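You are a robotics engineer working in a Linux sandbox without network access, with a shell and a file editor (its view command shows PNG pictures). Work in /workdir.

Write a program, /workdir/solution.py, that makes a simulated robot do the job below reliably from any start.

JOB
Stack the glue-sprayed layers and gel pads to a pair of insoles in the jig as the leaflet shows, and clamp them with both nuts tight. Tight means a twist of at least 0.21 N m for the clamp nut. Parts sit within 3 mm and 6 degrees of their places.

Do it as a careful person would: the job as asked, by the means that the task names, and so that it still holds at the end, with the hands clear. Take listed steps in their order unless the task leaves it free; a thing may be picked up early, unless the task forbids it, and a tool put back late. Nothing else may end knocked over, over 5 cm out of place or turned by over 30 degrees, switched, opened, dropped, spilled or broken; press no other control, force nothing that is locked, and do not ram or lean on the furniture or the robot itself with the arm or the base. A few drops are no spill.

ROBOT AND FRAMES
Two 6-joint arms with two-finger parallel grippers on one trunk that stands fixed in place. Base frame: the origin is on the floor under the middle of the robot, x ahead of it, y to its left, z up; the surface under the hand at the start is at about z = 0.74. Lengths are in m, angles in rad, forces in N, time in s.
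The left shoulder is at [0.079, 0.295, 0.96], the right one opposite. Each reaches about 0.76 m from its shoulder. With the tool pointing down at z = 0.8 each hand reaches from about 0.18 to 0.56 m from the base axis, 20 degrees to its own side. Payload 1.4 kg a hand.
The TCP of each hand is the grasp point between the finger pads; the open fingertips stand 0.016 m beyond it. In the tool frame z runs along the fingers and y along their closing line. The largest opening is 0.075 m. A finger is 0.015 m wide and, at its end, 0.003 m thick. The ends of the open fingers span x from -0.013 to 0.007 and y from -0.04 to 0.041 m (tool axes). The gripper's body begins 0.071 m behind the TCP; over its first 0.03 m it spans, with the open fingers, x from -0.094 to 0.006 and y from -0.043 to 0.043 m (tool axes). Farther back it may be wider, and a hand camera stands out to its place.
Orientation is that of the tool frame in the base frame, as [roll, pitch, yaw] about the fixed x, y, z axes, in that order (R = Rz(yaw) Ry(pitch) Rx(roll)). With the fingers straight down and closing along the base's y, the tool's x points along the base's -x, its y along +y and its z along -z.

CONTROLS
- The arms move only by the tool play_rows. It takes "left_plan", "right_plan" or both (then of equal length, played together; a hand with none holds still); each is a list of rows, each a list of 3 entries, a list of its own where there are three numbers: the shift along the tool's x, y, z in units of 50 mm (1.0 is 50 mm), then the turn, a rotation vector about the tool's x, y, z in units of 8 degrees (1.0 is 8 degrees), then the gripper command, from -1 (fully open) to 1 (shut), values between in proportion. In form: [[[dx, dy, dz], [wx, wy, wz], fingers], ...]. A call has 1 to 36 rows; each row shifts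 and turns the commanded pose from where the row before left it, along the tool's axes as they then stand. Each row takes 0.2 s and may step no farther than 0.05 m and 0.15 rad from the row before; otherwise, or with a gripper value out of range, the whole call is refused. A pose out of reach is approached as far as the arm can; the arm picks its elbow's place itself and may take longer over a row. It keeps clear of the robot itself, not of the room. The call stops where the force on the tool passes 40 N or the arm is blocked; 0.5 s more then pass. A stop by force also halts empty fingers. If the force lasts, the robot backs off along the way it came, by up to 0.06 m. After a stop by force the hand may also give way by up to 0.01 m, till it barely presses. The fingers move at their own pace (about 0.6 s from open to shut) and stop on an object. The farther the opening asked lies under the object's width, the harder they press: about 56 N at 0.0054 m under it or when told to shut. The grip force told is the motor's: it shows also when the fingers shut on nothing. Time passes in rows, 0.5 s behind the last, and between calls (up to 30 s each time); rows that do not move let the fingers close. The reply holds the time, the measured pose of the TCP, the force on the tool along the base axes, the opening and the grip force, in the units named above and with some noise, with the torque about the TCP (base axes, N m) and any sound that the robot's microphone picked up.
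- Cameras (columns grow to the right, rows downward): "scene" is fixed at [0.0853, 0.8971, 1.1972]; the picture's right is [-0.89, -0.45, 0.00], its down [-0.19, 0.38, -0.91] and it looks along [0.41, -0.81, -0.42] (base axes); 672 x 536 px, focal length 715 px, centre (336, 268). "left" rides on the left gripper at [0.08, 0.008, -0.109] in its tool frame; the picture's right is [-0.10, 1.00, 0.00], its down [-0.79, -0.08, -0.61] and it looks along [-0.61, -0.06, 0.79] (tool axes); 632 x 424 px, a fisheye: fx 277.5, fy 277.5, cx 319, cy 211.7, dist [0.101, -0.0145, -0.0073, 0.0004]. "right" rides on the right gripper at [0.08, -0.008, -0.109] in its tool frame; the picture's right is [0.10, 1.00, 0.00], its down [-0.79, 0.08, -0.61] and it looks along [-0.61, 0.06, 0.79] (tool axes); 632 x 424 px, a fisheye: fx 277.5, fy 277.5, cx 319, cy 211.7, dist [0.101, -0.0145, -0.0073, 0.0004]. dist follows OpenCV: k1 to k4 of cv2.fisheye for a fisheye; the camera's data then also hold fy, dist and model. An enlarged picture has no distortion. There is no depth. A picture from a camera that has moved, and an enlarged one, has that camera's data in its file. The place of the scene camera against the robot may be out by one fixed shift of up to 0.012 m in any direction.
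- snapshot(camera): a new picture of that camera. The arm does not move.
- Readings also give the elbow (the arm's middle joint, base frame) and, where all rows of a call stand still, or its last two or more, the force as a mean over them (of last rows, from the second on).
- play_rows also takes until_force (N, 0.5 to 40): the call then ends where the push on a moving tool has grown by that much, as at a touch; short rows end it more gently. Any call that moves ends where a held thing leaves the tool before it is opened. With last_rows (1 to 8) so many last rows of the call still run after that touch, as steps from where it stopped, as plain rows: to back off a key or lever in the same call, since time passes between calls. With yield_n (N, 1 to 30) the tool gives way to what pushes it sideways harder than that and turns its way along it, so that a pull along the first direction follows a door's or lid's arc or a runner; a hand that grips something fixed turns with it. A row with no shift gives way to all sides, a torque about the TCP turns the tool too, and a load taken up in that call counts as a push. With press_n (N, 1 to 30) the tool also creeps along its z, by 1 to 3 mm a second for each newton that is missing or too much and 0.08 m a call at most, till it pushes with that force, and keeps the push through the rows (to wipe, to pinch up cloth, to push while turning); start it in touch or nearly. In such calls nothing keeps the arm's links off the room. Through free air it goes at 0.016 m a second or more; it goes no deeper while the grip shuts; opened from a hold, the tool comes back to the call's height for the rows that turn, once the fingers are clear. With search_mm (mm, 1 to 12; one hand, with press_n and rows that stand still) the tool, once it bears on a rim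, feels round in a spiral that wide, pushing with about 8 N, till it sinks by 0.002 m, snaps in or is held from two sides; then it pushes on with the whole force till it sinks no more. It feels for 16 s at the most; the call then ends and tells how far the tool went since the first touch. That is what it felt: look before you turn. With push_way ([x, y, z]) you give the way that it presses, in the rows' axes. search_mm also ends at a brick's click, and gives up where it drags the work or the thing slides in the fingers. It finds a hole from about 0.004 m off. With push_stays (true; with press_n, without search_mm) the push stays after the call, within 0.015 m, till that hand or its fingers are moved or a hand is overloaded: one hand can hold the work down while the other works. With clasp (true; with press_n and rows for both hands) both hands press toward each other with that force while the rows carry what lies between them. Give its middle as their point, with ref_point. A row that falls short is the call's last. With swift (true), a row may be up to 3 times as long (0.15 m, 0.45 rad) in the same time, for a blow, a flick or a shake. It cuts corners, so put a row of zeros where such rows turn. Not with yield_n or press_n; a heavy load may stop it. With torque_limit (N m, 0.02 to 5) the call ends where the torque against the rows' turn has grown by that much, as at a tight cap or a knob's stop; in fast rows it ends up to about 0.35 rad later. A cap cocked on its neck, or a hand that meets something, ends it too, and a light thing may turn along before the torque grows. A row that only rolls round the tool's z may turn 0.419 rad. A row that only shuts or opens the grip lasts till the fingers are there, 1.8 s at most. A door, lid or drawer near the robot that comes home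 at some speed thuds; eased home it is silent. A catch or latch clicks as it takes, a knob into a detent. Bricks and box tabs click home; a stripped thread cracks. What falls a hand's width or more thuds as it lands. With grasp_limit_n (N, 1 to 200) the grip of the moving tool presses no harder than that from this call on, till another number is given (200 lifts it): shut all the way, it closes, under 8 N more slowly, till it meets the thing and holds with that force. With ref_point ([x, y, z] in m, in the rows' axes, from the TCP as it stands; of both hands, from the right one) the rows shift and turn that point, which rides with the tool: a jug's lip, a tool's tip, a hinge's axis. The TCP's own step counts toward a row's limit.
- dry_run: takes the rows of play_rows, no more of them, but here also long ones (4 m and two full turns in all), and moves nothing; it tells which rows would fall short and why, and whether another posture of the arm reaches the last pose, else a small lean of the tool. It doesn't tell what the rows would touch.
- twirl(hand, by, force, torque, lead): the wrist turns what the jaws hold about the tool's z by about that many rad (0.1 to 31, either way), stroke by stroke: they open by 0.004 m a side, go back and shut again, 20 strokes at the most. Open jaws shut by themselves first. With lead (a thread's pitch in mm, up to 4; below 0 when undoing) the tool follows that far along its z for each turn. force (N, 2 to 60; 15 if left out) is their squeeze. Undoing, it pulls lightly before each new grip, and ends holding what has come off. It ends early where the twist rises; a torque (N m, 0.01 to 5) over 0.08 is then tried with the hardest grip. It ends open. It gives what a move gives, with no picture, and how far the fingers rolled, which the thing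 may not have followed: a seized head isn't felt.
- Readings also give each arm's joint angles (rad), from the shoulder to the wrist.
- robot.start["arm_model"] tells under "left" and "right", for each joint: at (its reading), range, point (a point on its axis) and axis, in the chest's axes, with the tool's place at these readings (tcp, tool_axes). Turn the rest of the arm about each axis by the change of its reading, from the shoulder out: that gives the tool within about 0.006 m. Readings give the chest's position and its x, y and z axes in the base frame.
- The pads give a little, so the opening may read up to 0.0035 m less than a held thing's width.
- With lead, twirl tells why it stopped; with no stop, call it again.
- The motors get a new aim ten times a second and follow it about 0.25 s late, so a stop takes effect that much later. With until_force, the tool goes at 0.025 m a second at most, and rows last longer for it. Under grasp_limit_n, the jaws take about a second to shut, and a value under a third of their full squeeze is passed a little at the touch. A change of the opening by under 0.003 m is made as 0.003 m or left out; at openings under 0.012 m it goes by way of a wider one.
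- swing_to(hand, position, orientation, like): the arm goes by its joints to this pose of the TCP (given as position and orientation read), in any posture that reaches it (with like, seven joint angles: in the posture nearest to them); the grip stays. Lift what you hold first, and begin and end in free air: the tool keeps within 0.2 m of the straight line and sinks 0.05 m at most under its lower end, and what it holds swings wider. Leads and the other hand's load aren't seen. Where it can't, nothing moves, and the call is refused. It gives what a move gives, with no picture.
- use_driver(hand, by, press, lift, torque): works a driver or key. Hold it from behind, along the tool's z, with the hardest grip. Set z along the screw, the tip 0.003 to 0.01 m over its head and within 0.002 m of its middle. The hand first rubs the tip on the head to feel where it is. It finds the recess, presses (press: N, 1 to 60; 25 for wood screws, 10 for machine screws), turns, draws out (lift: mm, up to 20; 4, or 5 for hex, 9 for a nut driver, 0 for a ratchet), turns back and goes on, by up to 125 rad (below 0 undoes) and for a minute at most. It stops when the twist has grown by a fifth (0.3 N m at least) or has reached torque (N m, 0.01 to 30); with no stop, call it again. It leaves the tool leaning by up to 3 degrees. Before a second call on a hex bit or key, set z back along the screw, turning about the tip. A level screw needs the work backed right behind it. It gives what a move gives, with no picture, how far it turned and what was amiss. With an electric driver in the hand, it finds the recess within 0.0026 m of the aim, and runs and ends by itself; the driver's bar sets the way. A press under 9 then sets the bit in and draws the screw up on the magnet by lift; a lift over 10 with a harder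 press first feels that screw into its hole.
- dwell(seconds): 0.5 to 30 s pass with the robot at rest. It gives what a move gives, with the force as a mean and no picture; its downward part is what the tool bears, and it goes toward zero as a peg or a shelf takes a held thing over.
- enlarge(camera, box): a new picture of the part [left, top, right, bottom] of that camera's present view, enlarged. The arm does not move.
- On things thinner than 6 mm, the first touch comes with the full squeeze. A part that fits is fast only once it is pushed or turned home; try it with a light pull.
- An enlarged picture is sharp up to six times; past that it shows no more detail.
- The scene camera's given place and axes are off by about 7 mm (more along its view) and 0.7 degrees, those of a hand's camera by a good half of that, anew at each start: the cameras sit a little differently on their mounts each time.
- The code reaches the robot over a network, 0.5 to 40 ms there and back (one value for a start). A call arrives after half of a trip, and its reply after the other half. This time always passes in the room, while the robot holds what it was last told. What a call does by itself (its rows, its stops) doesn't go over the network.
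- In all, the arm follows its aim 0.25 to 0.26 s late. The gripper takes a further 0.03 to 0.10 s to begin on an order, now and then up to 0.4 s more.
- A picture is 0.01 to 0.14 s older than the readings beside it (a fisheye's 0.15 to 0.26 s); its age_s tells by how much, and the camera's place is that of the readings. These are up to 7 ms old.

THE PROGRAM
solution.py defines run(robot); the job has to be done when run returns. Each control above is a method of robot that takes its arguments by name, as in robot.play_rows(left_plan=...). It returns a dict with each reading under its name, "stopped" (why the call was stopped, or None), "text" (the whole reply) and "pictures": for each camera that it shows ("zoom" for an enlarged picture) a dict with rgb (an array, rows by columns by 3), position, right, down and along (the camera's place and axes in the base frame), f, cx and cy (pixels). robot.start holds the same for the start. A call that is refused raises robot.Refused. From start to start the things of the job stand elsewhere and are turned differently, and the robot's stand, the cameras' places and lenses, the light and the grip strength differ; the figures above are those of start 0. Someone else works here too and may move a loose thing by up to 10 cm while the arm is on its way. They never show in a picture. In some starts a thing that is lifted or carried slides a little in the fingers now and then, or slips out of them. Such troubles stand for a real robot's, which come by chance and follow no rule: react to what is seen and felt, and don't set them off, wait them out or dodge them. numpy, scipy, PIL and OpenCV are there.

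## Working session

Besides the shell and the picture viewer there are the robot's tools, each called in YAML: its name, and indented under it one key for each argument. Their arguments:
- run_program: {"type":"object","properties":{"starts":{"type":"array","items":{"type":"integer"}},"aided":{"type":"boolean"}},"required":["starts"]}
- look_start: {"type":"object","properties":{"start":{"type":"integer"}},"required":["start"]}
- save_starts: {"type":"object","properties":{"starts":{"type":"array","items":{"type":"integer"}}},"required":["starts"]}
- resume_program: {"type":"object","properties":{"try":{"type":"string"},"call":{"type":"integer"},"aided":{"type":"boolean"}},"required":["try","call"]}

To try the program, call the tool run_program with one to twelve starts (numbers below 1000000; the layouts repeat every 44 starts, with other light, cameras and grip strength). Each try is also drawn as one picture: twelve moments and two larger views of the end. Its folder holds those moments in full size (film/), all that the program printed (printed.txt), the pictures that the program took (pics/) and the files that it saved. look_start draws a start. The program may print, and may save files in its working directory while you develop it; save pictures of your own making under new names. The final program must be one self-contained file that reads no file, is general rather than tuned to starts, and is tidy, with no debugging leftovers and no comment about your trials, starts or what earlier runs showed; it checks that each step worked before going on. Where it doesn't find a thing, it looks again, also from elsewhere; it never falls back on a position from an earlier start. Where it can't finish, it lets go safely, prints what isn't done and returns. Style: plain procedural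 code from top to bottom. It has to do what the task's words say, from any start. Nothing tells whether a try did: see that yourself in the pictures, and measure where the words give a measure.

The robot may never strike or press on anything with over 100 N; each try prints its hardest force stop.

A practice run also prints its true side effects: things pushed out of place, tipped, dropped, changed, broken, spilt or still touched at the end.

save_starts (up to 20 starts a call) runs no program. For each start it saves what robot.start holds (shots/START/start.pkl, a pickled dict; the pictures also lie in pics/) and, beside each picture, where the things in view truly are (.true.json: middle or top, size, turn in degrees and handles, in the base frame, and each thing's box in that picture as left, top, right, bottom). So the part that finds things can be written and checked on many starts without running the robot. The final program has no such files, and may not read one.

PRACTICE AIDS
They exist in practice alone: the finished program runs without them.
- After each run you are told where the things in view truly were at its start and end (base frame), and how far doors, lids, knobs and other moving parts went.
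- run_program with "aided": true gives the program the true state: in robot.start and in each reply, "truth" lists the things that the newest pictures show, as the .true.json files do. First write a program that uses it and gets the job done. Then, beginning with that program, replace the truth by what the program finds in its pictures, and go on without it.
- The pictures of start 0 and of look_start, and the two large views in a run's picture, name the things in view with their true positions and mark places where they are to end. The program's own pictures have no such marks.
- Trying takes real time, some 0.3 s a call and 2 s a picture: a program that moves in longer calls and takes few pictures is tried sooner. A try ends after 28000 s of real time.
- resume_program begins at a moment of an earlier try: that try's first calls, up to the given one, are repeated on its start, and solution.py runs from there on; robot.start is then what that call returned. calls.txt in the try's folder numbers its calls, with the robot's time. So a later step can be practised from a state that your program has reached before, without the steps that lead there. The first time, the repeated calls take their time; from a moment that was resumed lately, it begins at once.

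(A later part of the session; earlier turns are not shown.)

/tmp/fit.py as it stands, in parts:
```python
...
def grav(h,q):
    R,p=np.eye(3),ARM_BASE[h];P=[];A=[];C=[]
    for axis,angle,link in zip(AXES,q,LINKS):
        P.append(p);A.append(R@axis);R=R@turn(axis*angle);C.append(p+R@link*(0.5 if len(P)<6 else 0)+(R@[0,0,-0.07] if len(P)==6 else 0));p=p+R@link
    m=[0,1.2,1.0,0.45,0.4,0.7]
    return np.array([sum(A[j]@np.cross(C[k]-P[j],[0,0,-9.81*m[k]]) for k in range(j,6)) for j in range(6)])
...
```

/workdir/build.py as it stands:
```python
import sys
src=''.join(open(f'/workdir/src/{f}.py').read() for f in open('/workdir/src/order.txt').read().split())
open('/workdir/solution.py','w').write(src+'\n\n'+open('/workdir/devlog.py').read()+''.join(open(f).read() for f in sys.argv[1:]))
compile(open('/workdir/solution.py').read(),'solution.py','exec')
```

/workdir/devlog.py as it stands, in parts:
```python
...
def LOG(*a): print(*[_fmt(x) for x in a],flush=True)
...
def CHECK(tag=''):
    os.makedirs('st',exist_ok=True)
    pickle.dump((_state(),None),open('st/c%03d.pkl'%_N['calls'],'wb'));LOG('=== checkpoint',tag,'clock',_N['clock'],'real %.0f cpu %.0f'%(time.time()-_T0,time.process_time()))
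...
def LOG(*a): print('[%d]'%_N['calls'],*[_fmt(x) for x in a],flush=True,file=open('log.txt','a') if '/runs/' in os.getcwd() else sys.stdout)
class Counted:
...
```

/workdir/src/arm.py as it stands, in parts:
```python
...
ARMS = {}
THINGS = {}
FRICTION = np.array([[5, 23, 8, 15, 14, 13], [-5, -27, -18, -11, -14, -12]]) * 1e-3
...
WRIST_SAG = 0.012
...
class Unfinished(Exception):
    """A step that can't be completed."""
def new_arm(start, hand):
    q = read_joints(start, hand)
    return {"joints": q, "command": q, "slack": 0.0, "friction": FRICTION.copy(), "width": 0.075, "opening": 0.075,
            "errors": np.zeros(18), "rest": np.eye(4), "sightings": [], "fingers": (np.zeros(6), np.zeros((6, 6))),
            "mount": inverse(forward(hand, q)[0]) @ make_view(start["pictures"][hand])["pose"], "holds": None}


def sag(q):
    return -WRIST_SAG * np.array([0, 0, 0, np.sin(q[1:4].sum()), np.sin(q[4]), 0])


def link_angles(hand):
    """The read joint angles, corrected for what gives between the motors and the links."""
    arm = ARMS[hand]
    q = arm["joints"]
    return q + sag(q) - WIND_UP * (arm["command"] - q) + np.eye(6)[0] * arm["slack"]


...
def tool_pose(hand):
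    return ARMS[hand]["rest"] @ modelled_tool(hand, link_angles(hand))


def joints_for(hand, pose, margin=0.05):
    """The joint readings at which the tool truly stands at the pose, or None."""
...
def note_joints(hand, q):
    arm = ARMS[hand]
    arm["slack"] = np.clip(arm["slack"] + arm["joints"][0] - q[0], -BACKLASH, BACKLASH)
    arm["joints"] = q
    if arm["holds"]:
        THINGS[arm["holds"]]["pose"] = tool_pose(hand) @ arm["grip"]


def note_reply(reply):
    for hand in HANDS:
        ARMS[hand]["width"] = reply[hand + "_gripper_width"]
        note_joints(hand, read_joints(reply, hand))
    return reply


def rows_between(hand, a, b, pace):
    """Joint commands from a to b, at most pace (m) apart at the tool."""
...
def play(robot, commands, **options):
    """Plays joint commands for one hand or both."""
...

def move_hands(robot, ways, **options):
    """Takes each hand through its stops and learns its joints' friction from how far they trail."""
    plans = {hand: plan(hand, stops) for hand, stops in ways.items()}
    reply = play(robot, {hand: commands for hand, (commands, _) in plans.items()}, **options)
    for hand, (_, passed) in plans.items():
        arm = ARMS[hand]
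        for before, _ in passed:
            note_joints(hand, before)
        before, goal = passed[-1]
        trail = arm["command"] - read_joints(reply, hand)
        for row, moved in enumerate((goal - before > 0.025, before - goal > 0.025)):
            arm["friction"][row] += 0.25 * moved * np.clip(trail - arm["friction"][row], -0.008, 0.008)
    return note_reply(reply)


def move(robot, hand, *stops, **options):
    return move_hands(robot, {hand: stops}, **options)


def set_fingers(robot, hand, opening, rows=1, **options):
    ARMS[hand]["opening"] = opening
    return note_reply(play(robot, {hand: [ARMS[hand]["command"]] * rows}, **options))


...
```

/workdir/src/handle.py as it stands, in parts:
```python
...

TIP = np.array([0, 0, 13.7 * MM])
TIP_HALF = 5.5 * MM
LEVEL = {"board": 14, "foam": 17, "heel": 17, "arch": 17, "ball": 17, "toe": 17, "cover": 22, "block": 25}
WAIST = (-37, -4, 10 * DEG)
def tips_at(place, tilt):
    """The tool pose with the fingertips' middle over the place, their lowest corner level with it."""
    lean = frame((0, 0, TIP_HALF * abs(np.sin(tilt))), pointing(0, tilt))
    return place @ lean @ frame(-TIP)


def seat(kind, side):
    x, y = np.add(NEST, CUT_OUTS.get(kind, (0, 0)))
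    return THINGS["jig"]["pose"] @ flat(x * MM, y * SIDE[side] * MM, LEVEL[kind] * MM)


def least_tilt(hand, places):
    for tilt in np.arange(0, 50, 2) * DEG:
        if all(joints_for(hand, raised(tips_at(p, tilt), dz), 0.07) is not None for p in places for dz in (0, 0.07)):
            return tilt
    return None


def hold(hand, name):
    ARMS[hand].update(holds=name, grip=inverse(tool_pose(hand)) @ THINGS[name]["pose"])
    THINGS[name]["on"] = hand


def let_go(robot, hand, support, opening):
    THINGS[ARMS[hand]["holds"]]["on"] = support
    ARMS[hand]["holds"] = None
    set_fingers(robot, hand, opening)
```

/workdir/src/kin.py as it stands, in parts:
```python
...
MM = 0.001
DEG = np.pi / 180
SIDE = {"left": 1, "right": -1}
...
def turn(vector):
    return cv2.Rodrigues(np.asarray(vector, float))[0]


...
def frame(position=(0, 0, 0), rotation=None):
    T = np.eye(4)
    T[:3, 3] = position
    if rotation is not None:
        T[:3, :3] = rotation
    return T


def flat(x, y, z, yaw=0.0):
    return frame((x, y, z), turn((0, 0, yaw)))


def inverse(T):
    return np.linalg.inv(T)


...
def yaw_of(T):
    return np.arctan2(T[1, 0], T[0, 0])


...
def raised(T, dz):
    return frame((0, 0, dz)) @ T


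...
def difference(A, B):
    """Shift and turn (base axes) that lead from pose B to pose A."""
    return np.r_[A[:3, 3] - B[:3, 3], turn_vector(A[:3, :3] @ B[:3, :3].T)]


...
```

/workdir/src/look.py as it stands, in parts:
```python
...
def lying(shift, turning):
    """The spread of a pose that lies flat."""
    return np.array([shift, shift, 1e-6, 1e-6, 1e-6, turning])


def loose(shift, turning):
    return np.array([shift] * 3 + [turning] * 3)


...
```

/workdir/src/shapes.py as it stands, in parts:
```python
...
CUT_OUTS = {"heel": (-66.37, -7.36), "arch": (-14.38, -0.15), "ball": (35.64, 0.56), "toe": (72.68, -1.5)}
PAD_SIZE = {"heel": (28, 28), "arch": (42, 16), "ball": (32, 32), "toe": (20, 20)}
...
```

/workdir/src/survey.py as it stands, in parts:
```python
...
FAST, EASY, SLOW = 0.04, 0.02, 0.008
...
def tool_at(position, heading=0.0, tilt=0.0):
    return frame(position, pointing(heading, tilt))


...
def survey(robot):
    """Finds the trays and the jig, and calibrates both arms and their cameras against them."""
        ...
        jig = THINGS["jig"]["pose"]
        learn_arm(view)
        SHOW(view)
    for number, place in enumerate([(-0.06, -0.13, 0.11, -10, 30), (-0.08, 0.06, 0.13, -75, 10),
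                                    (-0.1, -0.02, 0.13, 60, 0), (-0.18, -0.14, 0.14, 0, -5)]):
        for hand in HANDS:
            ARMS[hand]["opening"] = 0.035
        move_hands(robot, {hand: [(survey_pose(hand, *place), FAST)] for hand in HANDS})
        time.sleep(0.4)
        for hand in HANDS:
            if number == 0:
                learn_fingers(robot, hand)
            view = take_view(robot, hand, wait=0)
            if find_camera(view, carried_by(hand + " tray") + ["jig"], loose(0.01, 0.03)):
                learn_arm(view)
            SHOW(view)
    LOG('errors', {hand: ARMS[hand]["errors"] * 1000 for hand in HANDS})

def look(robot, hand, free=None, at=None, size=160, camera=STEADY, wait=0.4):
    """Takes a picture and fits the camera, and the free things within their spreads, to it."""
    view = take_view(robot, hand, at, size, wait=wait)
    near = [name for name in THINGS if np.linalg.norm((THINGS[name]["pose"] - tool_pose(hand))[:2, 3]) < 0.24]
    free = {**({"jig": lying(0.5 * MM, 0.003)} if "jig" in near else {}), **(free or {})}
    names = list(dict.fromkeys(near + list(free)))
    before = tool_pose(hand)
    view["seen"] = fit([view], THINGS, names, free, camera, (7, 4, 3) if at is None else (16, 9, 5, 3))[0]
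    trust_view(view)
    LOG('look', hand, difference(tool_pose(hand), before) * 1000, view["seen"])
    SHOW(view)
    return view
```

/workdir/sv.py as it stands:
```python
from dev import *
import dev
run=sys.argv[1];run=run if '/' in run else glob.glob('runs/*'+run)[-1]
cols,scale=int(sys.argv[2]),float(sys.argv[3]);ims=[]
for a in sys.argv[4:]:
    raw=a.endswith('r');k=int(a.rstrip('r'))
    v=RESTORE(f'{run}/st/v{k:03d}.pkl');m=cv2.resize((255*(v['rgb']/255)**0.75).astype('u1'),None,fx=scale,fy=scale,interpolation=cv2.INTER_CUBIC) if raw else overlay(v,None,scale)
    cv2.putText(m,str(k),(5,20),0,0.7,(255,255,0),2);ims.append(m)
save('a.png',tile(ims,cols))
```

View /workdir/pics/a.png

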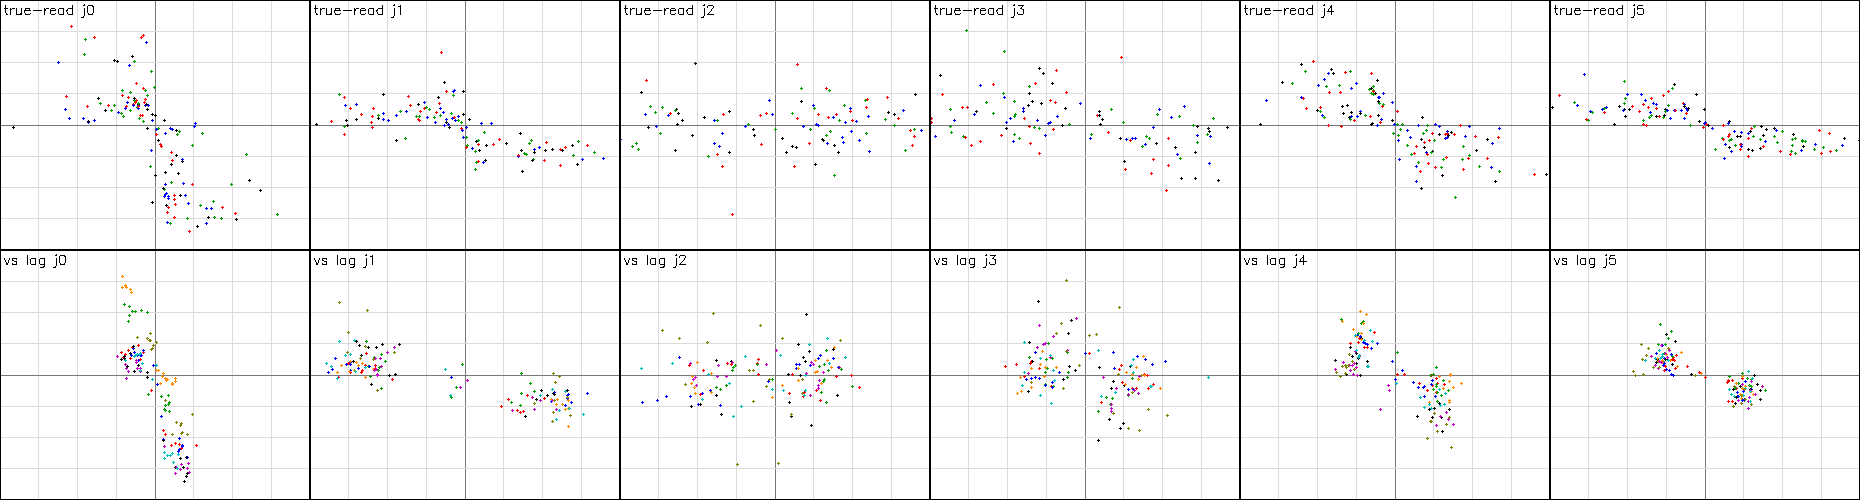

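```bash
cd /workdir && python - <<'E'
import re
s=open('src/arm.py').read()
s=re.sub(r'FRICTION = .*?WRIST_SAG','''TRAIL = np.array([8.2, 26.2, 14.0, 12.3, 12.3, 11.4]) * 1e-3
DROOP = np.array([0.4, -2.7, -3.6, 0.5, 0.0, -0.6]) * 1e-3
WIND_UP = np.array([0.1, 0.045, 0.01, 0.08, 0.17, 0.1])
BACKLASH = np.array([2.8, 0, 0, 0, 0, 0]) * 1e-3
WRIST_SAG''',s,count=1,flags=re.S)
s=s.replace('"slack": 0.0, "friction": FRICTION.copy(), ','')
s=s.replace('''    arm = ARMS[hand]
    q = arm["joints"]
    return q + sag(q) - WIND_UP * (arm["command"] - q) + np.eye(6)[0] * arm["slack"]''','''    q = ARMS[hand]["joints"]
    lag = ARMS[hand]["command"] - q
    return q + sag(q) - WIND_UP * lag - BACKLASH * np.tanh(lag / 0.003)''')
s=s.replace('''    arm["slack"] = np.clip(arm["slack"] + arm["joints"][0] - q[0], -BACKLASH, BACKLASH)
''','')
s=re.sub(r'def plan\(.*?\n\n\n','''def trail(q):
    """How far friction keeps each joint behind its command; it grows with the weight that the joint bears."""
    reach = 0.264 * np.sin(q[1]) + 0.2 * np.cos(q[1] + q[2] - 0.24) - 0.055 * np.sin(q[1:4].sum())
    return TRAIL + [0, 0.056 * (reach - 0.39), 0, 0.01 * (abs(np.sin(q[1:4].sum())) - 0.26), 0, 0]


def plan(hand, stops):
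    """Joint commands through the stops, (pose, m per row) each, that lead every joint by its friction."""
    here, way, commands = link_angles(hand), np.zeros(6), [ARMS[hand]["command"]]
    if any(np.linalg.norm((pose - tool_pose(hand))[:3, 3]) > 0.1 for pose, _ in stops):
        ARMS[hand]["rest"] = np.eye(4)
    for pose, pace in stops:
        goal = joints_for(hand, pose, 0.025)
        if goal is None:
            raise Unfinished(f"the {hand} hand doesn't reach {np.round(pose[:3, 3], 3)}")
        way = np.where(np.abs(goal - here) < 0.0015, way, np.sign(goal - here))
        for q in ([here] if pace < 0.015 else []) + rows_between(hand, here, goal, pace):
            commands += rows_between(hand, commands[-1], q + DROOP + way * trail(q), 0.048)
        here = goal
    return commands[1:]


''',s,count=1,flags=re.S)
s=re.sub(r'def move_hands\(.*?\n\n\n','''def move_hands(robot, ways, **options):
    return play(robot, {hand: plan(hand, stops) for hand, stops in ways.items()}, **options)


''',s,count=1,flags=re.S)
s=s.replace('''            break
    return reply''','''            break
    return note_reply(reply)''')
s=s.replace('''    ARMS[hand]["opening"] = opening
    return note_reply(play(robot, {hand: [ARMS[hand]["command"]] * rows}, **options))''','''    """Moves the fingers while the arm rests on its friction."""
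    ARMS[hand]["opening"] = opening
    at_rest = rows_between(hand, ARMS[hand]["command"], link_angles(hand) + DROOP, 0.048)
    return play(robot, {hand: at_rest + at_rest[-1:] * rows}, **options)''')
open('src/arm.py','w').write(s)
s=open('src/handle.py').read()
s=s.replace('13.7 * MM','15.1 * MM')
s+='''

def pitched(pose, x, angle):
    """The pose with its far end raised by turning it about its own point x."""
    return pose @ frame((x, 0, 0), turn((0, -angle, 0))) @ frame((-x, 0, 0))
'''
open('src/handle.py','w').write(s)
for f in ('look','survey'):
    s=open(f'src/{f}.py').read().replace('wait=0.4','wait=0.6').replace('sleep(0.4)','sleep(0.6)');open(f'src/{f}.py','w').write(s)
E
python - <<'E'
import sys;sys.path.insert(0,'/tmp')
from sc import *
from fit import grav
G=np.array([grav(d['h'],d['q2'])[1] for d in D]);r=np.array([0.264 * np.sin(q[1]) + 0.2 * np.cos(q[1] + q[2] - 0.24) - 0.055 * np.sin(q[1:4].sum()) for q in [d['q2'] for d in D]])
print(r.mean(),np.polyfit(r,G,1)*2.12,np.corrcoef(r,G)[0,1])
E
cat > /tmp/t.py <<'E'
def off(A,B): return difference(A,B)*1000
def layer(robot,h,kind):
    s=SIDE[h]
    n=h+' '+kind;g=flat(WAIST[0]*MM,WAIST[1]*MM*s,-0.0015,WAIST[2]*s)
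    tilt=least_tilt(h,[THINGS[n]['pose']@g,seat(kind,h)@frame((0.008,0,0))@g]);LOG(n,'tilt',tilt/DEG)
    G=lambda:tips_at(THINGS[n]['pose']@g,tilt)
    ARMS[h]['opening']=0.060
    move(robot,h,(raised(G(),0.07),FAST),(raised(G(),0.014),EASY));look(robot,h,{n:lying(.002,.02)})
    move(robot,h,(G(),SLOW),(G(),SLOW));LOG('at grip',off(tool_pose(h),G()))
    r=set_fingers(robot,h,0,grasp_limit_n=10);LOG('grip',r[h+'_gripper_width']*1000,r[h+'_grip_force'])
    hold(h,n);g0=ARMS[h]['grip']
    move(robot,h,(raised(G(),0.065),EASY));look(robot,h,{n:loose(.003,.05)});LOG('in hand',off(ARMS[h]['grip'],g0),ARMS[h]['width']*1000)
    S=lambda dx,z,a:pitched(seat(kind,h)@frame((dx*MM,0,(z-LEVEL[kind])*MM)),-0.09,a*DEG)@inverse(ARMS[h]['grip'])
    for way in ([(S(5,78,0),FAST),(S(5,39,7),EASY)],[(5,28,7),(-2,28,7)],[(-2,27,0),(-1,LEVEL[kind]+2,0)]):
        stops=way if len(way[0])==2 else [(S(*w),SLOW) for w in way]
        move(robot,h,*stops)
        look(robot,h,{n:loose(.001,.02)});LOG('miss',off(tool_pose(h),stops[-1][0]),'seat',off(THINGS[n]['pose'],seat(kind,h)),'in hand',off(ARMS[h]['grip'],g0))
    let_go(robot,h,'jig',0.057);THINGS[n]['pose']=seat(kind,h)
    move(robot,h,(raised(tool_pose(h),0.065),EASY));look(robot,h,{n:loose(.003,.05)});LOG('placed',off(THINGS[n]['pose'],seat(kind,h)))
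    T=THINGS[n]['pose'];THINGS[n]['pose']=flat(*T[:2,3],seat(kind,h)[2,3],yaw_of(T))
    CHECK(n)
def pad(robot,h,kind):
    s=SIDE[h];n=h+' '+kind;g=flat(0,0,0.0005);f=h+' foam'
    hole=lambda:THINGS[f]['pose']@flat(CUT_OUTS[kind][0]*MM,CUT_OUTS[kind][1]*MM*s,0)
    tilt=least_tilt(h,[THINGS[n]['pose']@g,pitched(hole(),0,8*DEG)@frame((0.008,0,0))@g]);LOG(n,'tilt',tilt/DEG)
    G=lambda:tips_at(THINGS[n]['pose']@g,tilt)
    ARMS[h]['opening']=(PAD_SIZE[kind][1]+12)*MM
    move(robot,h,(raised(G(),0.07),FAST),(raised(G(),0.012),EASY));look(robot,h,{n:lying(.002,.02)})
    move(robot,h,(G(),SLOW),(G(),SLOW));LOG('at grip',off(tool_pose(h),G()))
    r=set_fingers(robot,h,0,grasp_limit_n=10);LOG('grip',r[h+'_gripper_width']*1000,r[h+'_grip_force'])
    hold(h,n);g0=ARMS[h]['grip'];g0[1,3]=0
    Z=lambda sp:look(robot,h,{n:sp,**({f:lying(.001,.01)} if np.linalg.norm((tool_pose(h)-hole())[:3,3])<0.1 else {})},at=THINGS[n]['pose'][:3,3],size=200)
    move(robot,h,(raised(G(),0.065),EASY));Z(np.array([.002,.001,.002,.03,.05,.02]));LOG('in hand',off(ARMS[h]['grip'],g0),ARMS[h]['width']*1000)
    S=lambda dx,z,a:pitched(hole()@frame((dx*MM,0,z*MM)),0,a*DEG)@inverse(ARMS[h]['grip'])
    for way in ([(S(3,62,12),FAST),(S(3,13,12),EASY)],[(3,4,12)],[(-2,3.5,12)],[(-2,3.5,4)]):
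        stops=way if len(way[0])==2 else [(S(*w),SLOW) for w in way]
        move(robot,h,*stops)
        Z(loose(.001,.03));LOG('miss',off(tool_pose(h),stops[-1][0]),'hole',off(THINGS[n]['pose'],hole()),'in hand',off(ARMS[h]['grip'],g0))
    let_go(robot,h,f,(PAD_SIZE[kind][1]+7)*MM);THINGS[n]['pose']=raised(hole(),0.001)
    move(robot,h,(raised(tool_pose(h),0.02),EASY));Z(loose(.002,.1));LOG('placed',off(THINGS[n]['pose'],hole()),'foam',off(THINGS[f]['pose'],seat('foam',h)))
    move(robot,h,(raised(tool_pose(h),0.04),FAST))
    CHECK(n)
def run(robot):
    robot=Counted(robot)
    survey(robot);CHECK('survey')
    h='left'
    move(robot,'right',(tool_at((0.35,-0.3,0.9)),FAST))
    for kind in ('board','foam'): layer(robot,h,kind)
    for kind in ('heel','arch','ball','toe'): pad(robot,h,kind)
    LOG(robot.spent)
E
python build.py /tmp/t.py
```

```text
0.3758021807230779 [62.605 -1.276] 0.9997503130846515
```

run_program:
  starts: [13,15]

```text
start 13: the program crashed; ended at 110 s after 89 calls; force stops 0; side effects: none; picture: runs/011_start13/film.png
truly, at the start (base frame, m): lay-up jig middle [0.495, 0.01, 0.772], turned -90.0 degrees; left-foot fibre board middle [0.517, 0.208, 0.758], turned -89.0 degrees; left-foot cut-out foam layer middle [0.516, 0.308, 0.759], turned -89.0 degrees; left-foot top cover middle [0.514, 0.408, 0.758], turned -89.0 degrees; left-foot press block middle [0.354, 0.251, 0.756], turned 1.0 degrees; heel gel pad middle [0.386, 0.426, 0.758], turned -89.0 degrees; arch gel pad middle [0.318, 0.435, 0.758], turned -89.0 degrees; ball gel pad middle [0.313, 0.385, 0.758], turned -89.0 degrees; toe gel pad middle [0.383, 0.379, 0.758], turned -89.0 degrees; right-foot fibre board middle [0.511, -0.189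, 0.758], turned -90.0 degrees; right-foot cut-out foam layer middle [0.511, -0.289, 0.759], turned -90.0 degrees; right-foot top cover middle [0.51, -0.389, 0.758], turned -90.0 degrees; right-foot press block middle [0.348, -0.232, 0.756], turned 180.0 degrees; heel gel pad middle [0.382, -0.407, 0.758], turned -90.0 degrees; arch gel pad middle [0.313, -0.417, 0.758], turned -90.0 degrees; ball gel pad middle [0.309, -0.367, 0.758], turned -90.0 degrees
truly, at the end (base frame, m): lay-up jig middle [0.495, 0.01, 0.772], turned -90.0 degrees; left-foot fibre board middle [0.497, 0.061, 0.755], turned -89.0 degrees; left-foot cut-out foam layer middle [0.505, 0.058, 0.769], turned -87.0 degrees; left-foot top cover middle [0.514, 0.408, 0.758], turned -89.0 degrees; left-foot press block middle [0.354, 0.251, 0.756], turned 1.0 degrees; heel gel pad middle [0.429, 0.05, 0.766], turned -90.0 degrees; arch gel pad middle [0.478, 0.054, 0.771], turned -90.0 degrees; ball gel pad middle [0.313, 0.385, 0.758], turned -89.0 degrees; toe gel pad middle [0.383, 0.379, 0.758], turned -89.0 degrees; right-foot fibre board middle [0.511, -0.189, 0.758], turned -90.0 degrees; right-foot cut-out foam layer middle [0.511, -0.289, 0.759], turned -90.0 degrees; right-foot top cover middle [0.51, -0.389, 0.758], turned -90.0 degrees; right-foot press block middle [0.348, -0.232, 0.756], turned 180.0 degrees; heel gel pad middle [0.382, -0.407, 0.758], turned -90.0 degrees; arch gel pad middle [0.313, -0.417, 0.758], turned -90.0 degrees; ball gel pad middle [0.309, -0.367, 0.758], turned -90.0 degrees
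Traceback (most recent call last):
  File "solution.py", line 1076, in run
    for kind in ('heel','arch','ball','toe'): pad(robot,h,kind)
                                              ~~~^^^^^^^^^^^^^^
  File "solution.py", line 1068, in pad
    move(robot,h,(raised(tool_pose(h),0.04),FAST))
    ~~~~^^^^^^^^^^^^^^^^^^^^^^^^^^^^^^^^^^^^^^^^^^
  File "solution.py", line 672, in move
    return move_hands(robot, {hand: stops}, **options)
  File "solution.py", line 668, in move_hands
    return play(robot, {hand: plan(hand, stops) for hand, stops in ways.items()}, **options)
                              ~~~~^^^^^^^^^^^^^
  File "solution.py", line 640, in plan
    raise Unfinished(f"the {hand} hand doesn't reach {np.round(pose[:3, 3], 3)}")
<run_path>.Unfinished: the left hand doesn't reach [0.48 0.06 0.85]

start 15: the program ran to its end; ended at 158 s after 126 calls; force stops 0; side effects: none; picture: runs/011_start15/film.png
truly, at the start (base frame, m): lay-up jig middle [0.495, 0.01, 0.772], turned -90.0 degrees; left-foot fibre board middle [0.543, 0.223, 0.758], turned -86.0 degrees; left-foot cut-out foam layer middle [0.537, 0.323, 0.759], turned -86.0 degrees; left-foot top cover middle [0.531, 0.423, 0.758], turned -86.0 degrees; left-foot press block middle [0.378, 0.257, 0.756], turned 4.0 degrees; heel gel pad middle [0.401, 0.434, 0.758], turned -86.0 degrees; arch gel pad middle [0.333, 0.439, 0.758], turned -86.0 degrees; ball gel pad middle [0.331, 0.389, 0.758], turned -86.0 degrees; toe gel pad middle [0.401, 0.387, 0.758], turned -86.0 degrees; right-foot fibre board middle [0.521, -0.191, 0.758], turned -90.0 degrees; right-foot cut-out foam layer middle [0.521, -0.291, 0.759], turned -90.0 degrees; right-foot top cover middle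 [0.521, -0.391, 0.758], turned -90.0 degrees; right-foot press block middle [0.359, -0.236, 0.756], turned 180.0 degrees; heel gel pad middle [0.393, -0.41, 0.758], turned -90.0 degrees; arch gel pad middle [0.325, -0.42, 0.758], turned -90.0 degrees; ball gel pad middle [0.32, -0.37, 0.758], turned -90.0 degrees
truly, at the end (base frame, m): lay-up jig middle [0.495, 0.01, 0.772], turned -90.0 degrees; left-foot fibre board middle [0.506, 0.063, 0.767], turned -90.0 degrees; left-foot cut-out foam layer middle [0.497, 0.06, 0.77], turned -88.0 degrees; left-foot top cover middle [0.531, 0.423, 0.758], turned -86.0 degrees; left-foot press block middle [0.378, 0.257, 0.756], turned 4.0 degrees; heel gel pad middle [0.428, 0.061, 0.767], turned -118.0 degrees; arch gel pad middle [0.333, 0.439, 0.758], turned -86.0 degrees; ball gel pad middle [0.331, 0.389, 0.758], turned -86.0 degrees; toe gel pad middle [0.401, 0.387, 0.758], turned -86.0 degrees; right-foot fibre board middle [0.521, -0.191, 0.758], turned -90.0 degrees; right-foot cut-out foam layer middle [0.521, -0.291, 0.759], turned -90.0 degrees; right-foot top cover middle [0.521, -0.391, 0.758], turned -90.0 degrees; right-foot press block middle [0.359, -0.236, 0.756], turned 180.0 degrees; heel gel pad middle [0.393, -0.41, 0.758], turned -90.0 degrees; arch gel pad middle [0.325, -0.42, 0.758], turned -90.0 degrees; ball gel pad middle [0.32, -0.37, 0.758], turned -90.0 degrees
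stopped stopped in row 3 (left hand): the held thing left the tool; the commanded pose is now the measured one
```

```bash
cd /workdir && ls && wc -l src/* devlog.py dev.py sv.py build.py && cat src/kin.py src/cam.py src/shapes.py
```

```text
ba.py
build.py
dev.py
devlog.py
k0.py
mont.py
pics
runs
shots
solution.py
src
start0
sv.py
  186 src/arm.py
   41 src/cam.py
  207 src/edges.py
   42 src/handle.py
  130 src/kin.py
  105 src/look.py
    1 src/order.txt
  123 src/shapes.py
  143 src/survey.py
   48 devlog.py
   26 dev.py
    9 sv.py
    4 build.py
 1065 total
import time

import cv2
import numpy as np
from scipy.interpolate import CubicSpline
from scipy.spatial.transform import Rotation

MM = 0.001
DEG = np.pi / 180
SIDE = {"left": 1, "right": -1}
HANDS = ("left", "right")
RANDOM = np.random.default_rng(0)


# ---------------------------------------------------------------- frames

def turn(vector):
    return cv2.Rodrigues(np.asarray(vector, float))[0]


def turn_vector(matrix):
    return Rotation.from_matrix(matrix).as_rotvec()


def frame(position=(0, 0, 0), rotation=None):
    T = np.eye(4)
    T[:3, 3] = position
    if rotation is not None:
        T[:3, :3] = rotation
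    return T


def flat(x, y, z, yaw=0.0):
    return frame((x, y, z), turn((0, 0, yaw)))


def inverse(T):
    return np.linalg.inv(T)


def apply(T, points):
    return np.asarray(points) @ T[:3, :3].T + T[:3, 3]


def yaw_of(T):
    return np.arctan2(T[1, 0], T[0, 0])


def wrap(angle):
    return (angle + np.pi) % (2 * np.pi) - np.pi


def unit(v):
    return v / np.maximum(np.linalg.norm(v, axis=-1, keepdims=True), 1e-12)


def raised(T, dz):
    return frame((0, 0, dz)) @ T


def pointing(heading, tilt):
    """Tool axes with a level closing line and the fingers tilted from straight down toward the heading."""
    return turn((0, 0, heading)) @ turn((0, -tilt, 0)) @ np.diag([-1.0, 1.0, -1.0])


def difference(A, B):
    """Shift and turn (base axes) that lead from pose B to pose A."""
    return np.r_[A[:3, 3] - B[:3, 3], turn_vector(A[:3, :3] @ B[:3, :3].T)]


def displaced(T, step):
    return frame(T[:3, 3] + step[:3], turn(step[3:]) @ T[:3, :3])


def lever(offset):
    """Carries a small shift and turn over to a point at that offset."""
    return np.block([[np.eye(3), np.cross(offset, np.eye(3))], [np.zeros((3, 3)), np.eye(3)]])


# ---------------------------------------------------------------- kinematics

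ARM_BASE = {hand: np.array([0.06, 0.3 * SIDE[hand], 0.96]) for hand in HANDS}
LINKS = np.array([[0.02, 0, 0], [0, 0, 0.264], [0.245, 0, 0.06], [0, 0, -0.074], [0, 0, 0], [-0.044, 0, -0.1663]])
AXES = np.eye(3)[[2, 1, 1, 1, 0, 2]]
JOINT_LOW = np.array([-2.5, -1.535, -1.535, -3.106, -1.535, -2.059])
JOINT_HIGH = np.array([2.5, 2.059, 1.483, -0.035, 1.535, 2.059])


def forward(hand, q):
    """Tool pose and Jacobian at the joint angles q."""
    R, p = np.eye(3), ARM_BASE[hand]
    points, axes = [], []
    for axis, angle, link in zip(AXES, q, LINKS):
        points.append(p)
        axes.append(R @ axis)
        R = R @ turn(axis * angle)
        p = p + R @ link
    axes = np.array(axes)
    return frame(p, R * [-1, 1, -1]), np.vstack([np.cross(axes, p - np.array(points)).T, axes.T])


def solve_arm(hand, T, margin=0.03):
    """Joint angles for a tool pose, or None where it is not in reach with that margin (rad)."""
    R = T[:3, :3] * [-1, 1, -1]
    wrist = T[:3, 3] - R @ LINKS[5] - ARM_BASE[hand]
    azimuth = np.arctan2(wrist[1], wrist[0])
    R = turn((0, 0, -azimuth)) @ R
    pitch, roll, spin = np.arctan2(R[0, 2], R[2, 2]), -np.arcsin(R[1, 2]), np.arctan2(R[1, 0], R[1, 1])
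    out = np.hypot(wrist[0], wrist[1]) - LINKS[0, 0] - LINKS[3, 2] * np.sin(pitch)
    up = wrist[2] - LINKS[3, 2] * np.cos(pitch)
    upper, fore = LINKS[1, 2], np.linalg.norm(LINKS[2])
    cosine = (out ** 2 + up ** 2 - upper ** 2 - fore ** 2) / (2 * upper * fore)
    if abs(cosine) > np.cos(0.1 + 5 * margin):
        return None
    bend = np.arccos(cosine)
    shoulder = np.arctan2(out, up) - np.arctan2(fore * np.sin(bend), upper + fore * cosine)
    elbow = bend - np.arctan2(LINKS[2, 0], LINKS[2, 2])
    q = np.array([azimuth, shoulder, elbow, pitch - shoulder - elbow, roll, spin])
    return q if np.all(q > JOINT_LOW + margin) and np.all(q < JOINT_HIGH - margin) else None


def read_joints(reply, hand):
    """Joint angles from a reply, refined with the tool's pose reading."""
    a, s = reply[hand + "_joint angles"], SIDE[hand]
    q = np.array([-s * a[0], a[1], a[3] - np.pi / 2, a[4] - np.pi / 2, s * (a[5] - np.pi / 2), s * a[6]])
    T, J = forward(hand, q)
    read = frame(reply[hand + "_position"], Rotation.from_euler("xyz", reply[hand + "_orientation"]).as_matrix())
    weight = np.array([5, 5, 5, 1, 1, 1.0])
    A = J * weight[:, None]
    return q + np.linalg.solve(A.T @ A + np.eye(6), A.T @ (difference(read, T) * weight))


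# ---------------------------------------------------------------- cameras

def make_view(picture):
    """A picture with its lens and the camera pose that the robot reports."""
    u, _, vt = np.linalg.svd(np.column_stack([picture["right"], picture["down"], picture["along"]]))
    dist = picture.get("dist")
    return {"rgb": picture["rgb"], "pose": frame(picture["position"], u @ vt), "f": float(picture["f"]),
            "centre": np.array([picture["cx"], picture["cy"]]) - (0.5 if dist is None else 0.62), "dist": dist}


def to_pixels(view, points):
    """Pixels of points given in the camera's frame."""
    if view["dist"] is None:
        return points[..., :2] / np.maximum(points[..., 2:], 1e-3) * view["f"] + view["centre"]
    radius = np.maximum(np.linalg.norm(points[..., :2], axis=-1, keepdims=True), 1e-9)
    angle = np.minimum(np.arctan2(radius, points[..., 2:]), 1.6)
    bent = angle * np.polyval([*view["dist"][::-1], 1], angle ** 2)
    return points[..., :2] / radius * bent * view["f"] + view["centre"]


def project(view, points):
    return to_pixels(view, apply(inverse(view["pose"]), points))


def rays(view, pixels):
    """Unit directions (base axes) of pixels."""
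    xy = (np.asarray(pixels, float) - view["centre"]) / view["f"]
    depth = np.ones_like(xy[..., :1])
    if view["dist"] is not None:
        bent = np.maximum(np.linalg.norm(xy, axis=-1, keepdims=True), 1e-9)
        table = np.linspace(0, 1.5, 600)
        angle = np.interp(bent, table * np.polyval([*view["dist"][::-1], 1], table ** 2), table)
        xy, depth = xy / bent * np.sin(angle), np.cos(angle)
    return unit(np.concatenate([xy, depth], -1)) @ view["pose"][:3, :3].T


def sample(image, pixels):
    pixels = np.asarray(pixels, np.float32)
    return cv2.remap(image, pixels[..., 0], pixels[..., 1], cv2.INTER_LINEAR, borderMode=cv2.BORDER_CONSTANT)


# ---------------------------------------------------------------- shapes of the kit (mm, for the left foot)

TABLE = 0.7395
SOLE = np.array([[-95.75, -6.01], [-94.35, -14.82], [-89.33, -22.34], [-82.32, -28.01], [-72.84, -31.49], [-60.52, -32.11], [-47.26, -30.32], [-31.86, -27.45], [-17.52, -25.88], [-4.23, -26.48], [11.13, -29.01], [26.37, -32.23], [41.92, -34.8], [54.08, -34.83], [66.03, -32.26], [79.62, -26.82], [87.69, -21.31], [92.92, -14.42], [95.44, -6.1], [95.4, 2.84], [91.32, 12.08], [84.45, 19.16], [74.53, 25.97], [63.47, 30.89], [50.5, 34.09], [37.17, 35.12], [23.85, 34.18], [8.45, 31.37], [-7.78, 27.25], [-23.94, 23.0], [-40.35, 19.73], [-54.8, 18.44], [-70.33, 16.86], [-81.02, 13.5], [-89.22, 7.59], [-93.7, 1.43]])
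CUT_OUTS = {"heel": (-66.37, -7.36), "arch": (-14.38, -0.15), "ball": (35.64, 0.56), "toe": (72.68, -1.5)}
PAD_SIZE = {"heel": (28, 28), "arch": (42, 16), "ball": (32, 32), "toe": (20, 20)}
PAD_PLAY = 0.4
PAD_POSTS = {"heel": (-128.3, 119), "arch": (-196.3, 129), "ball": (-201.3, 79), "toe": (-131.3, 72)}
NEST = (0.2, 52.15)
LINE_OUT = -0.58
PINS = np.array([(91.0, 70.8), (91.4, 29.1), (39.6, 91.25), (41.2, 13.3), (-91.5, 63.3), (-91.7, 27.2)])
STUD_Y, STUD_TOP, PLATE_TOP, PIN_TOP = 103.1, 64.0, 14.0, 34.0
TRAY_BOX = (-233.6, 101.4, -160.5, 149.1)
TRAY_TOP, RAIL_TOP, POST_TOP = 9.0, 17.0, 16.0
RAILS = (-51, 20, 60)
BAR_SIZE = (232, 22, 8)
BAR_HOLE = 10.0
THICK = {"board": 3, "foam": 5, "cover": 3, "block": 14, "heel": 5, "arch": 5, "ball": 5, "toe": 5}
FINGER_BACK = [(5.57, 3.3, 11.62), (5.51, 5.74, -1.99), (5.68, 7.66, -13.19), (5.86, 10.0, -19.28),
               (5.49, 13.97, -27.95), (6.57, 18.17, -40.19), (8.74, 22.59, -54.3)]
FINGER_FRONT = [(4.0, -0.05, 13.74), (-5.18, -0.05, 13.67), (-10.68, -0.05, 7.78), (-18.2, -0.04, -0.7),
                (-33.61, 1.0, -17.88), (-45.81, 1.84, -31.28)]
FINGER_END = [(5.14, 0.12, 13.89), (5.69, 2.47, 14.28)]


def oval(x, y, length, width):
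    angle = np.linspace(0, 2 * np.pi, 48, endpoint=False) + np.pi / 48
    return np.column_stack([x + width / 2 * np.cos(angle) + np.sign(np.cos(angle)) * (length - width) / 2,
                            y + width / 2 * np.sin(angle)])


def box(x0, x1, y0, y1):
    return np.array([(x0, y0), (x1, y0), (x1, y1), (x0, y1)], float)


def mirrored(loop, side):
    return (np.asarray(loop, float) * [1, side])[::side]


def sole_loop():
    ring = np.vstack([SOLE, SOLE[:1]])
    way = np.r_[0, np.cumsum(np.linalg.norm(np.diff(ring, axis=0), axis=1))]
    return CubicSpline(way, ring, bc_type="periodic")(np.linspace(0, way[-1], 400, endpoint=False))


def grown(loop, by):
    return loop + by * unit(np.roll(loop, -1, 0) - np.roll(loop, 1, 0))[:, ::-1] * [1, -1]


def walk(loop, step):
    """Evenly spaced points (m) of a closed loop (mm) and its directions there."""
    ring = np.vstack([loop, loop[:1]])
    way = np.r_[0, np.cumsum(np.linalg.norm(np.diff(ring, axis=0), axis=1))]
    count = max(int(way[-1] / step), 24)
    at = (np.arange(count) + 0.5) * way[-1] / count
    before, here, after = [np.column_stack([np.interp(at + d, way, ring[:, 0]), np.interp(at + d, way, ring[:, 1]),
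                                            0 * at]) for d in (-0.4, 0, 0.4)]
    return here * MM, unit(after - before)


def slab(loop, z0, z1, holes=(), step=3.0, blunt=0.1):
    """An upright prism: points of its rims, and a raster of its footprint for sight lines."""
    rims = [walk(loop, step)] + [walk(hole[::-1], step) for hole in holes]
    corner = loop.min(0) - 2
    filled = np.zeros(((loop.max(0) + 2 - corner) * 4).astype(int)[::-1], np.uint8)
    for k, ring in enumerate([loop, *holes]):
        cv2.fillPoly(filled, [np.round((ring - corner) * 4).astype(np.int32)], int(k == 0))
    return {"points": np.vstack([r[0] for r in rims]), "along": np.vstack([r[1] for r in rims]),
            "z": (z0 * MM, z1 * MM), "corner": corner * MM, "blunt": blunt * MM,
            "depth": cv2.distanceTransform(filled, cv2.DIST_L2, 5) * MM / 4}


def shape(slabs, rods=(), lines=()):
    """rods: (x, y, radius, z0, z1) of upright pins; lines: (points, directions, whether printed) of other edges."""
    return {"slabs": slabs, "rods": np.reshape(rods, (-1, 5)) * MM, "lines": lines}


def part_shape(kind, side):
    if kind in PAD_SIZE:
        return shape([slab(oval(0, 0, *PAD_SIZE[kind]), 0, THICK[kind], step=1.5)])
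    holes = [oval(*CUT_OUTS[pad], *np.add(PAD_SIZE[pad], 2 * PAD_PLAY)) for pad in PAD_SIZE] if kind == "foam" else []
    return shape([slab(mirrored(sole_loop(), side), 0, THICK[kind], [mirrored(hole, side) for hole in holes], 2.5)])


def tray_shape(side):
    return shape([slab(mirrored(box(*TRAY_BOX), side), 0, TRAY_TOP - 0.8, step=8, blunt=1.0)])


def jig_shape():
    pins = [(x, y * side, 2.5, PLATE_TOP, PIN_TOP) for x, y in PINS for side in (1, -1)]
    studs = [(0, STUD_Y * side, 4, PLATE_TOP, STUD_TOP) for side in (1, -1)]
    outlines = [walk(mirrored(grown(sole_loop(), LINE_OUT) + NEST, side), 3.0) for side in (1, -1)]
    lines = [(points + [0, 0, PLATE_TOP * MM], along, True) for points, along in outlines]
    return shape([slab(box(-115, 115, -118, 118), 0, PLATE_TOP - 0.8, step=4, blunt=0.7)], pins + studs, lines)


def bar_shape():
    length, width, height = BAR_SIZE
    holes = [oval(STUD_Y * side, 0, BAR_HOLE, BAR_HOLE) for side in (1, -1)]
    return shape([slab(box(-length / 2, length / 2, -width / 2, width / 2), 0, height, holes, 2.5)])


def fingers_shape(width):
    """The outlines of both fingers as the hand's camera sees them, in the tool frame."""
    lines = []
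    for side in (1, -1):
        for corners in (FINGER_BACK, FINGER_FRONT, FINGER_END):
            corners = (np.array(corners) * MM + [0, width / 2, 0]) * [1, side, 1]
            lines += [(np.linspace(a, b, 13)[1::2], np.tile(unit(b - a), (6, 1)), False)
                      for a, b in zip(corners, corners[1:])]
    return shape([], lines=lines)


def tray_place(kind, side):
    """Where a part belongs on its tray, in the tray's frame."""
    if kind in PAD_POSTS:
        x, y = PAD_POSTS[kind]
        return flat(x * MM, y * side * MM, POST_TOP * MM)
    if kind == "block":
        return flat(-162.4 * MM, -55.4 * side * MM, TRAY_TOP * MM, side * np.pi / 2)
    return flat(0, {"board": -0.1, "foam": 0, "cover": 0.1}[kind] * side, RAIL_TOP * MM)
```

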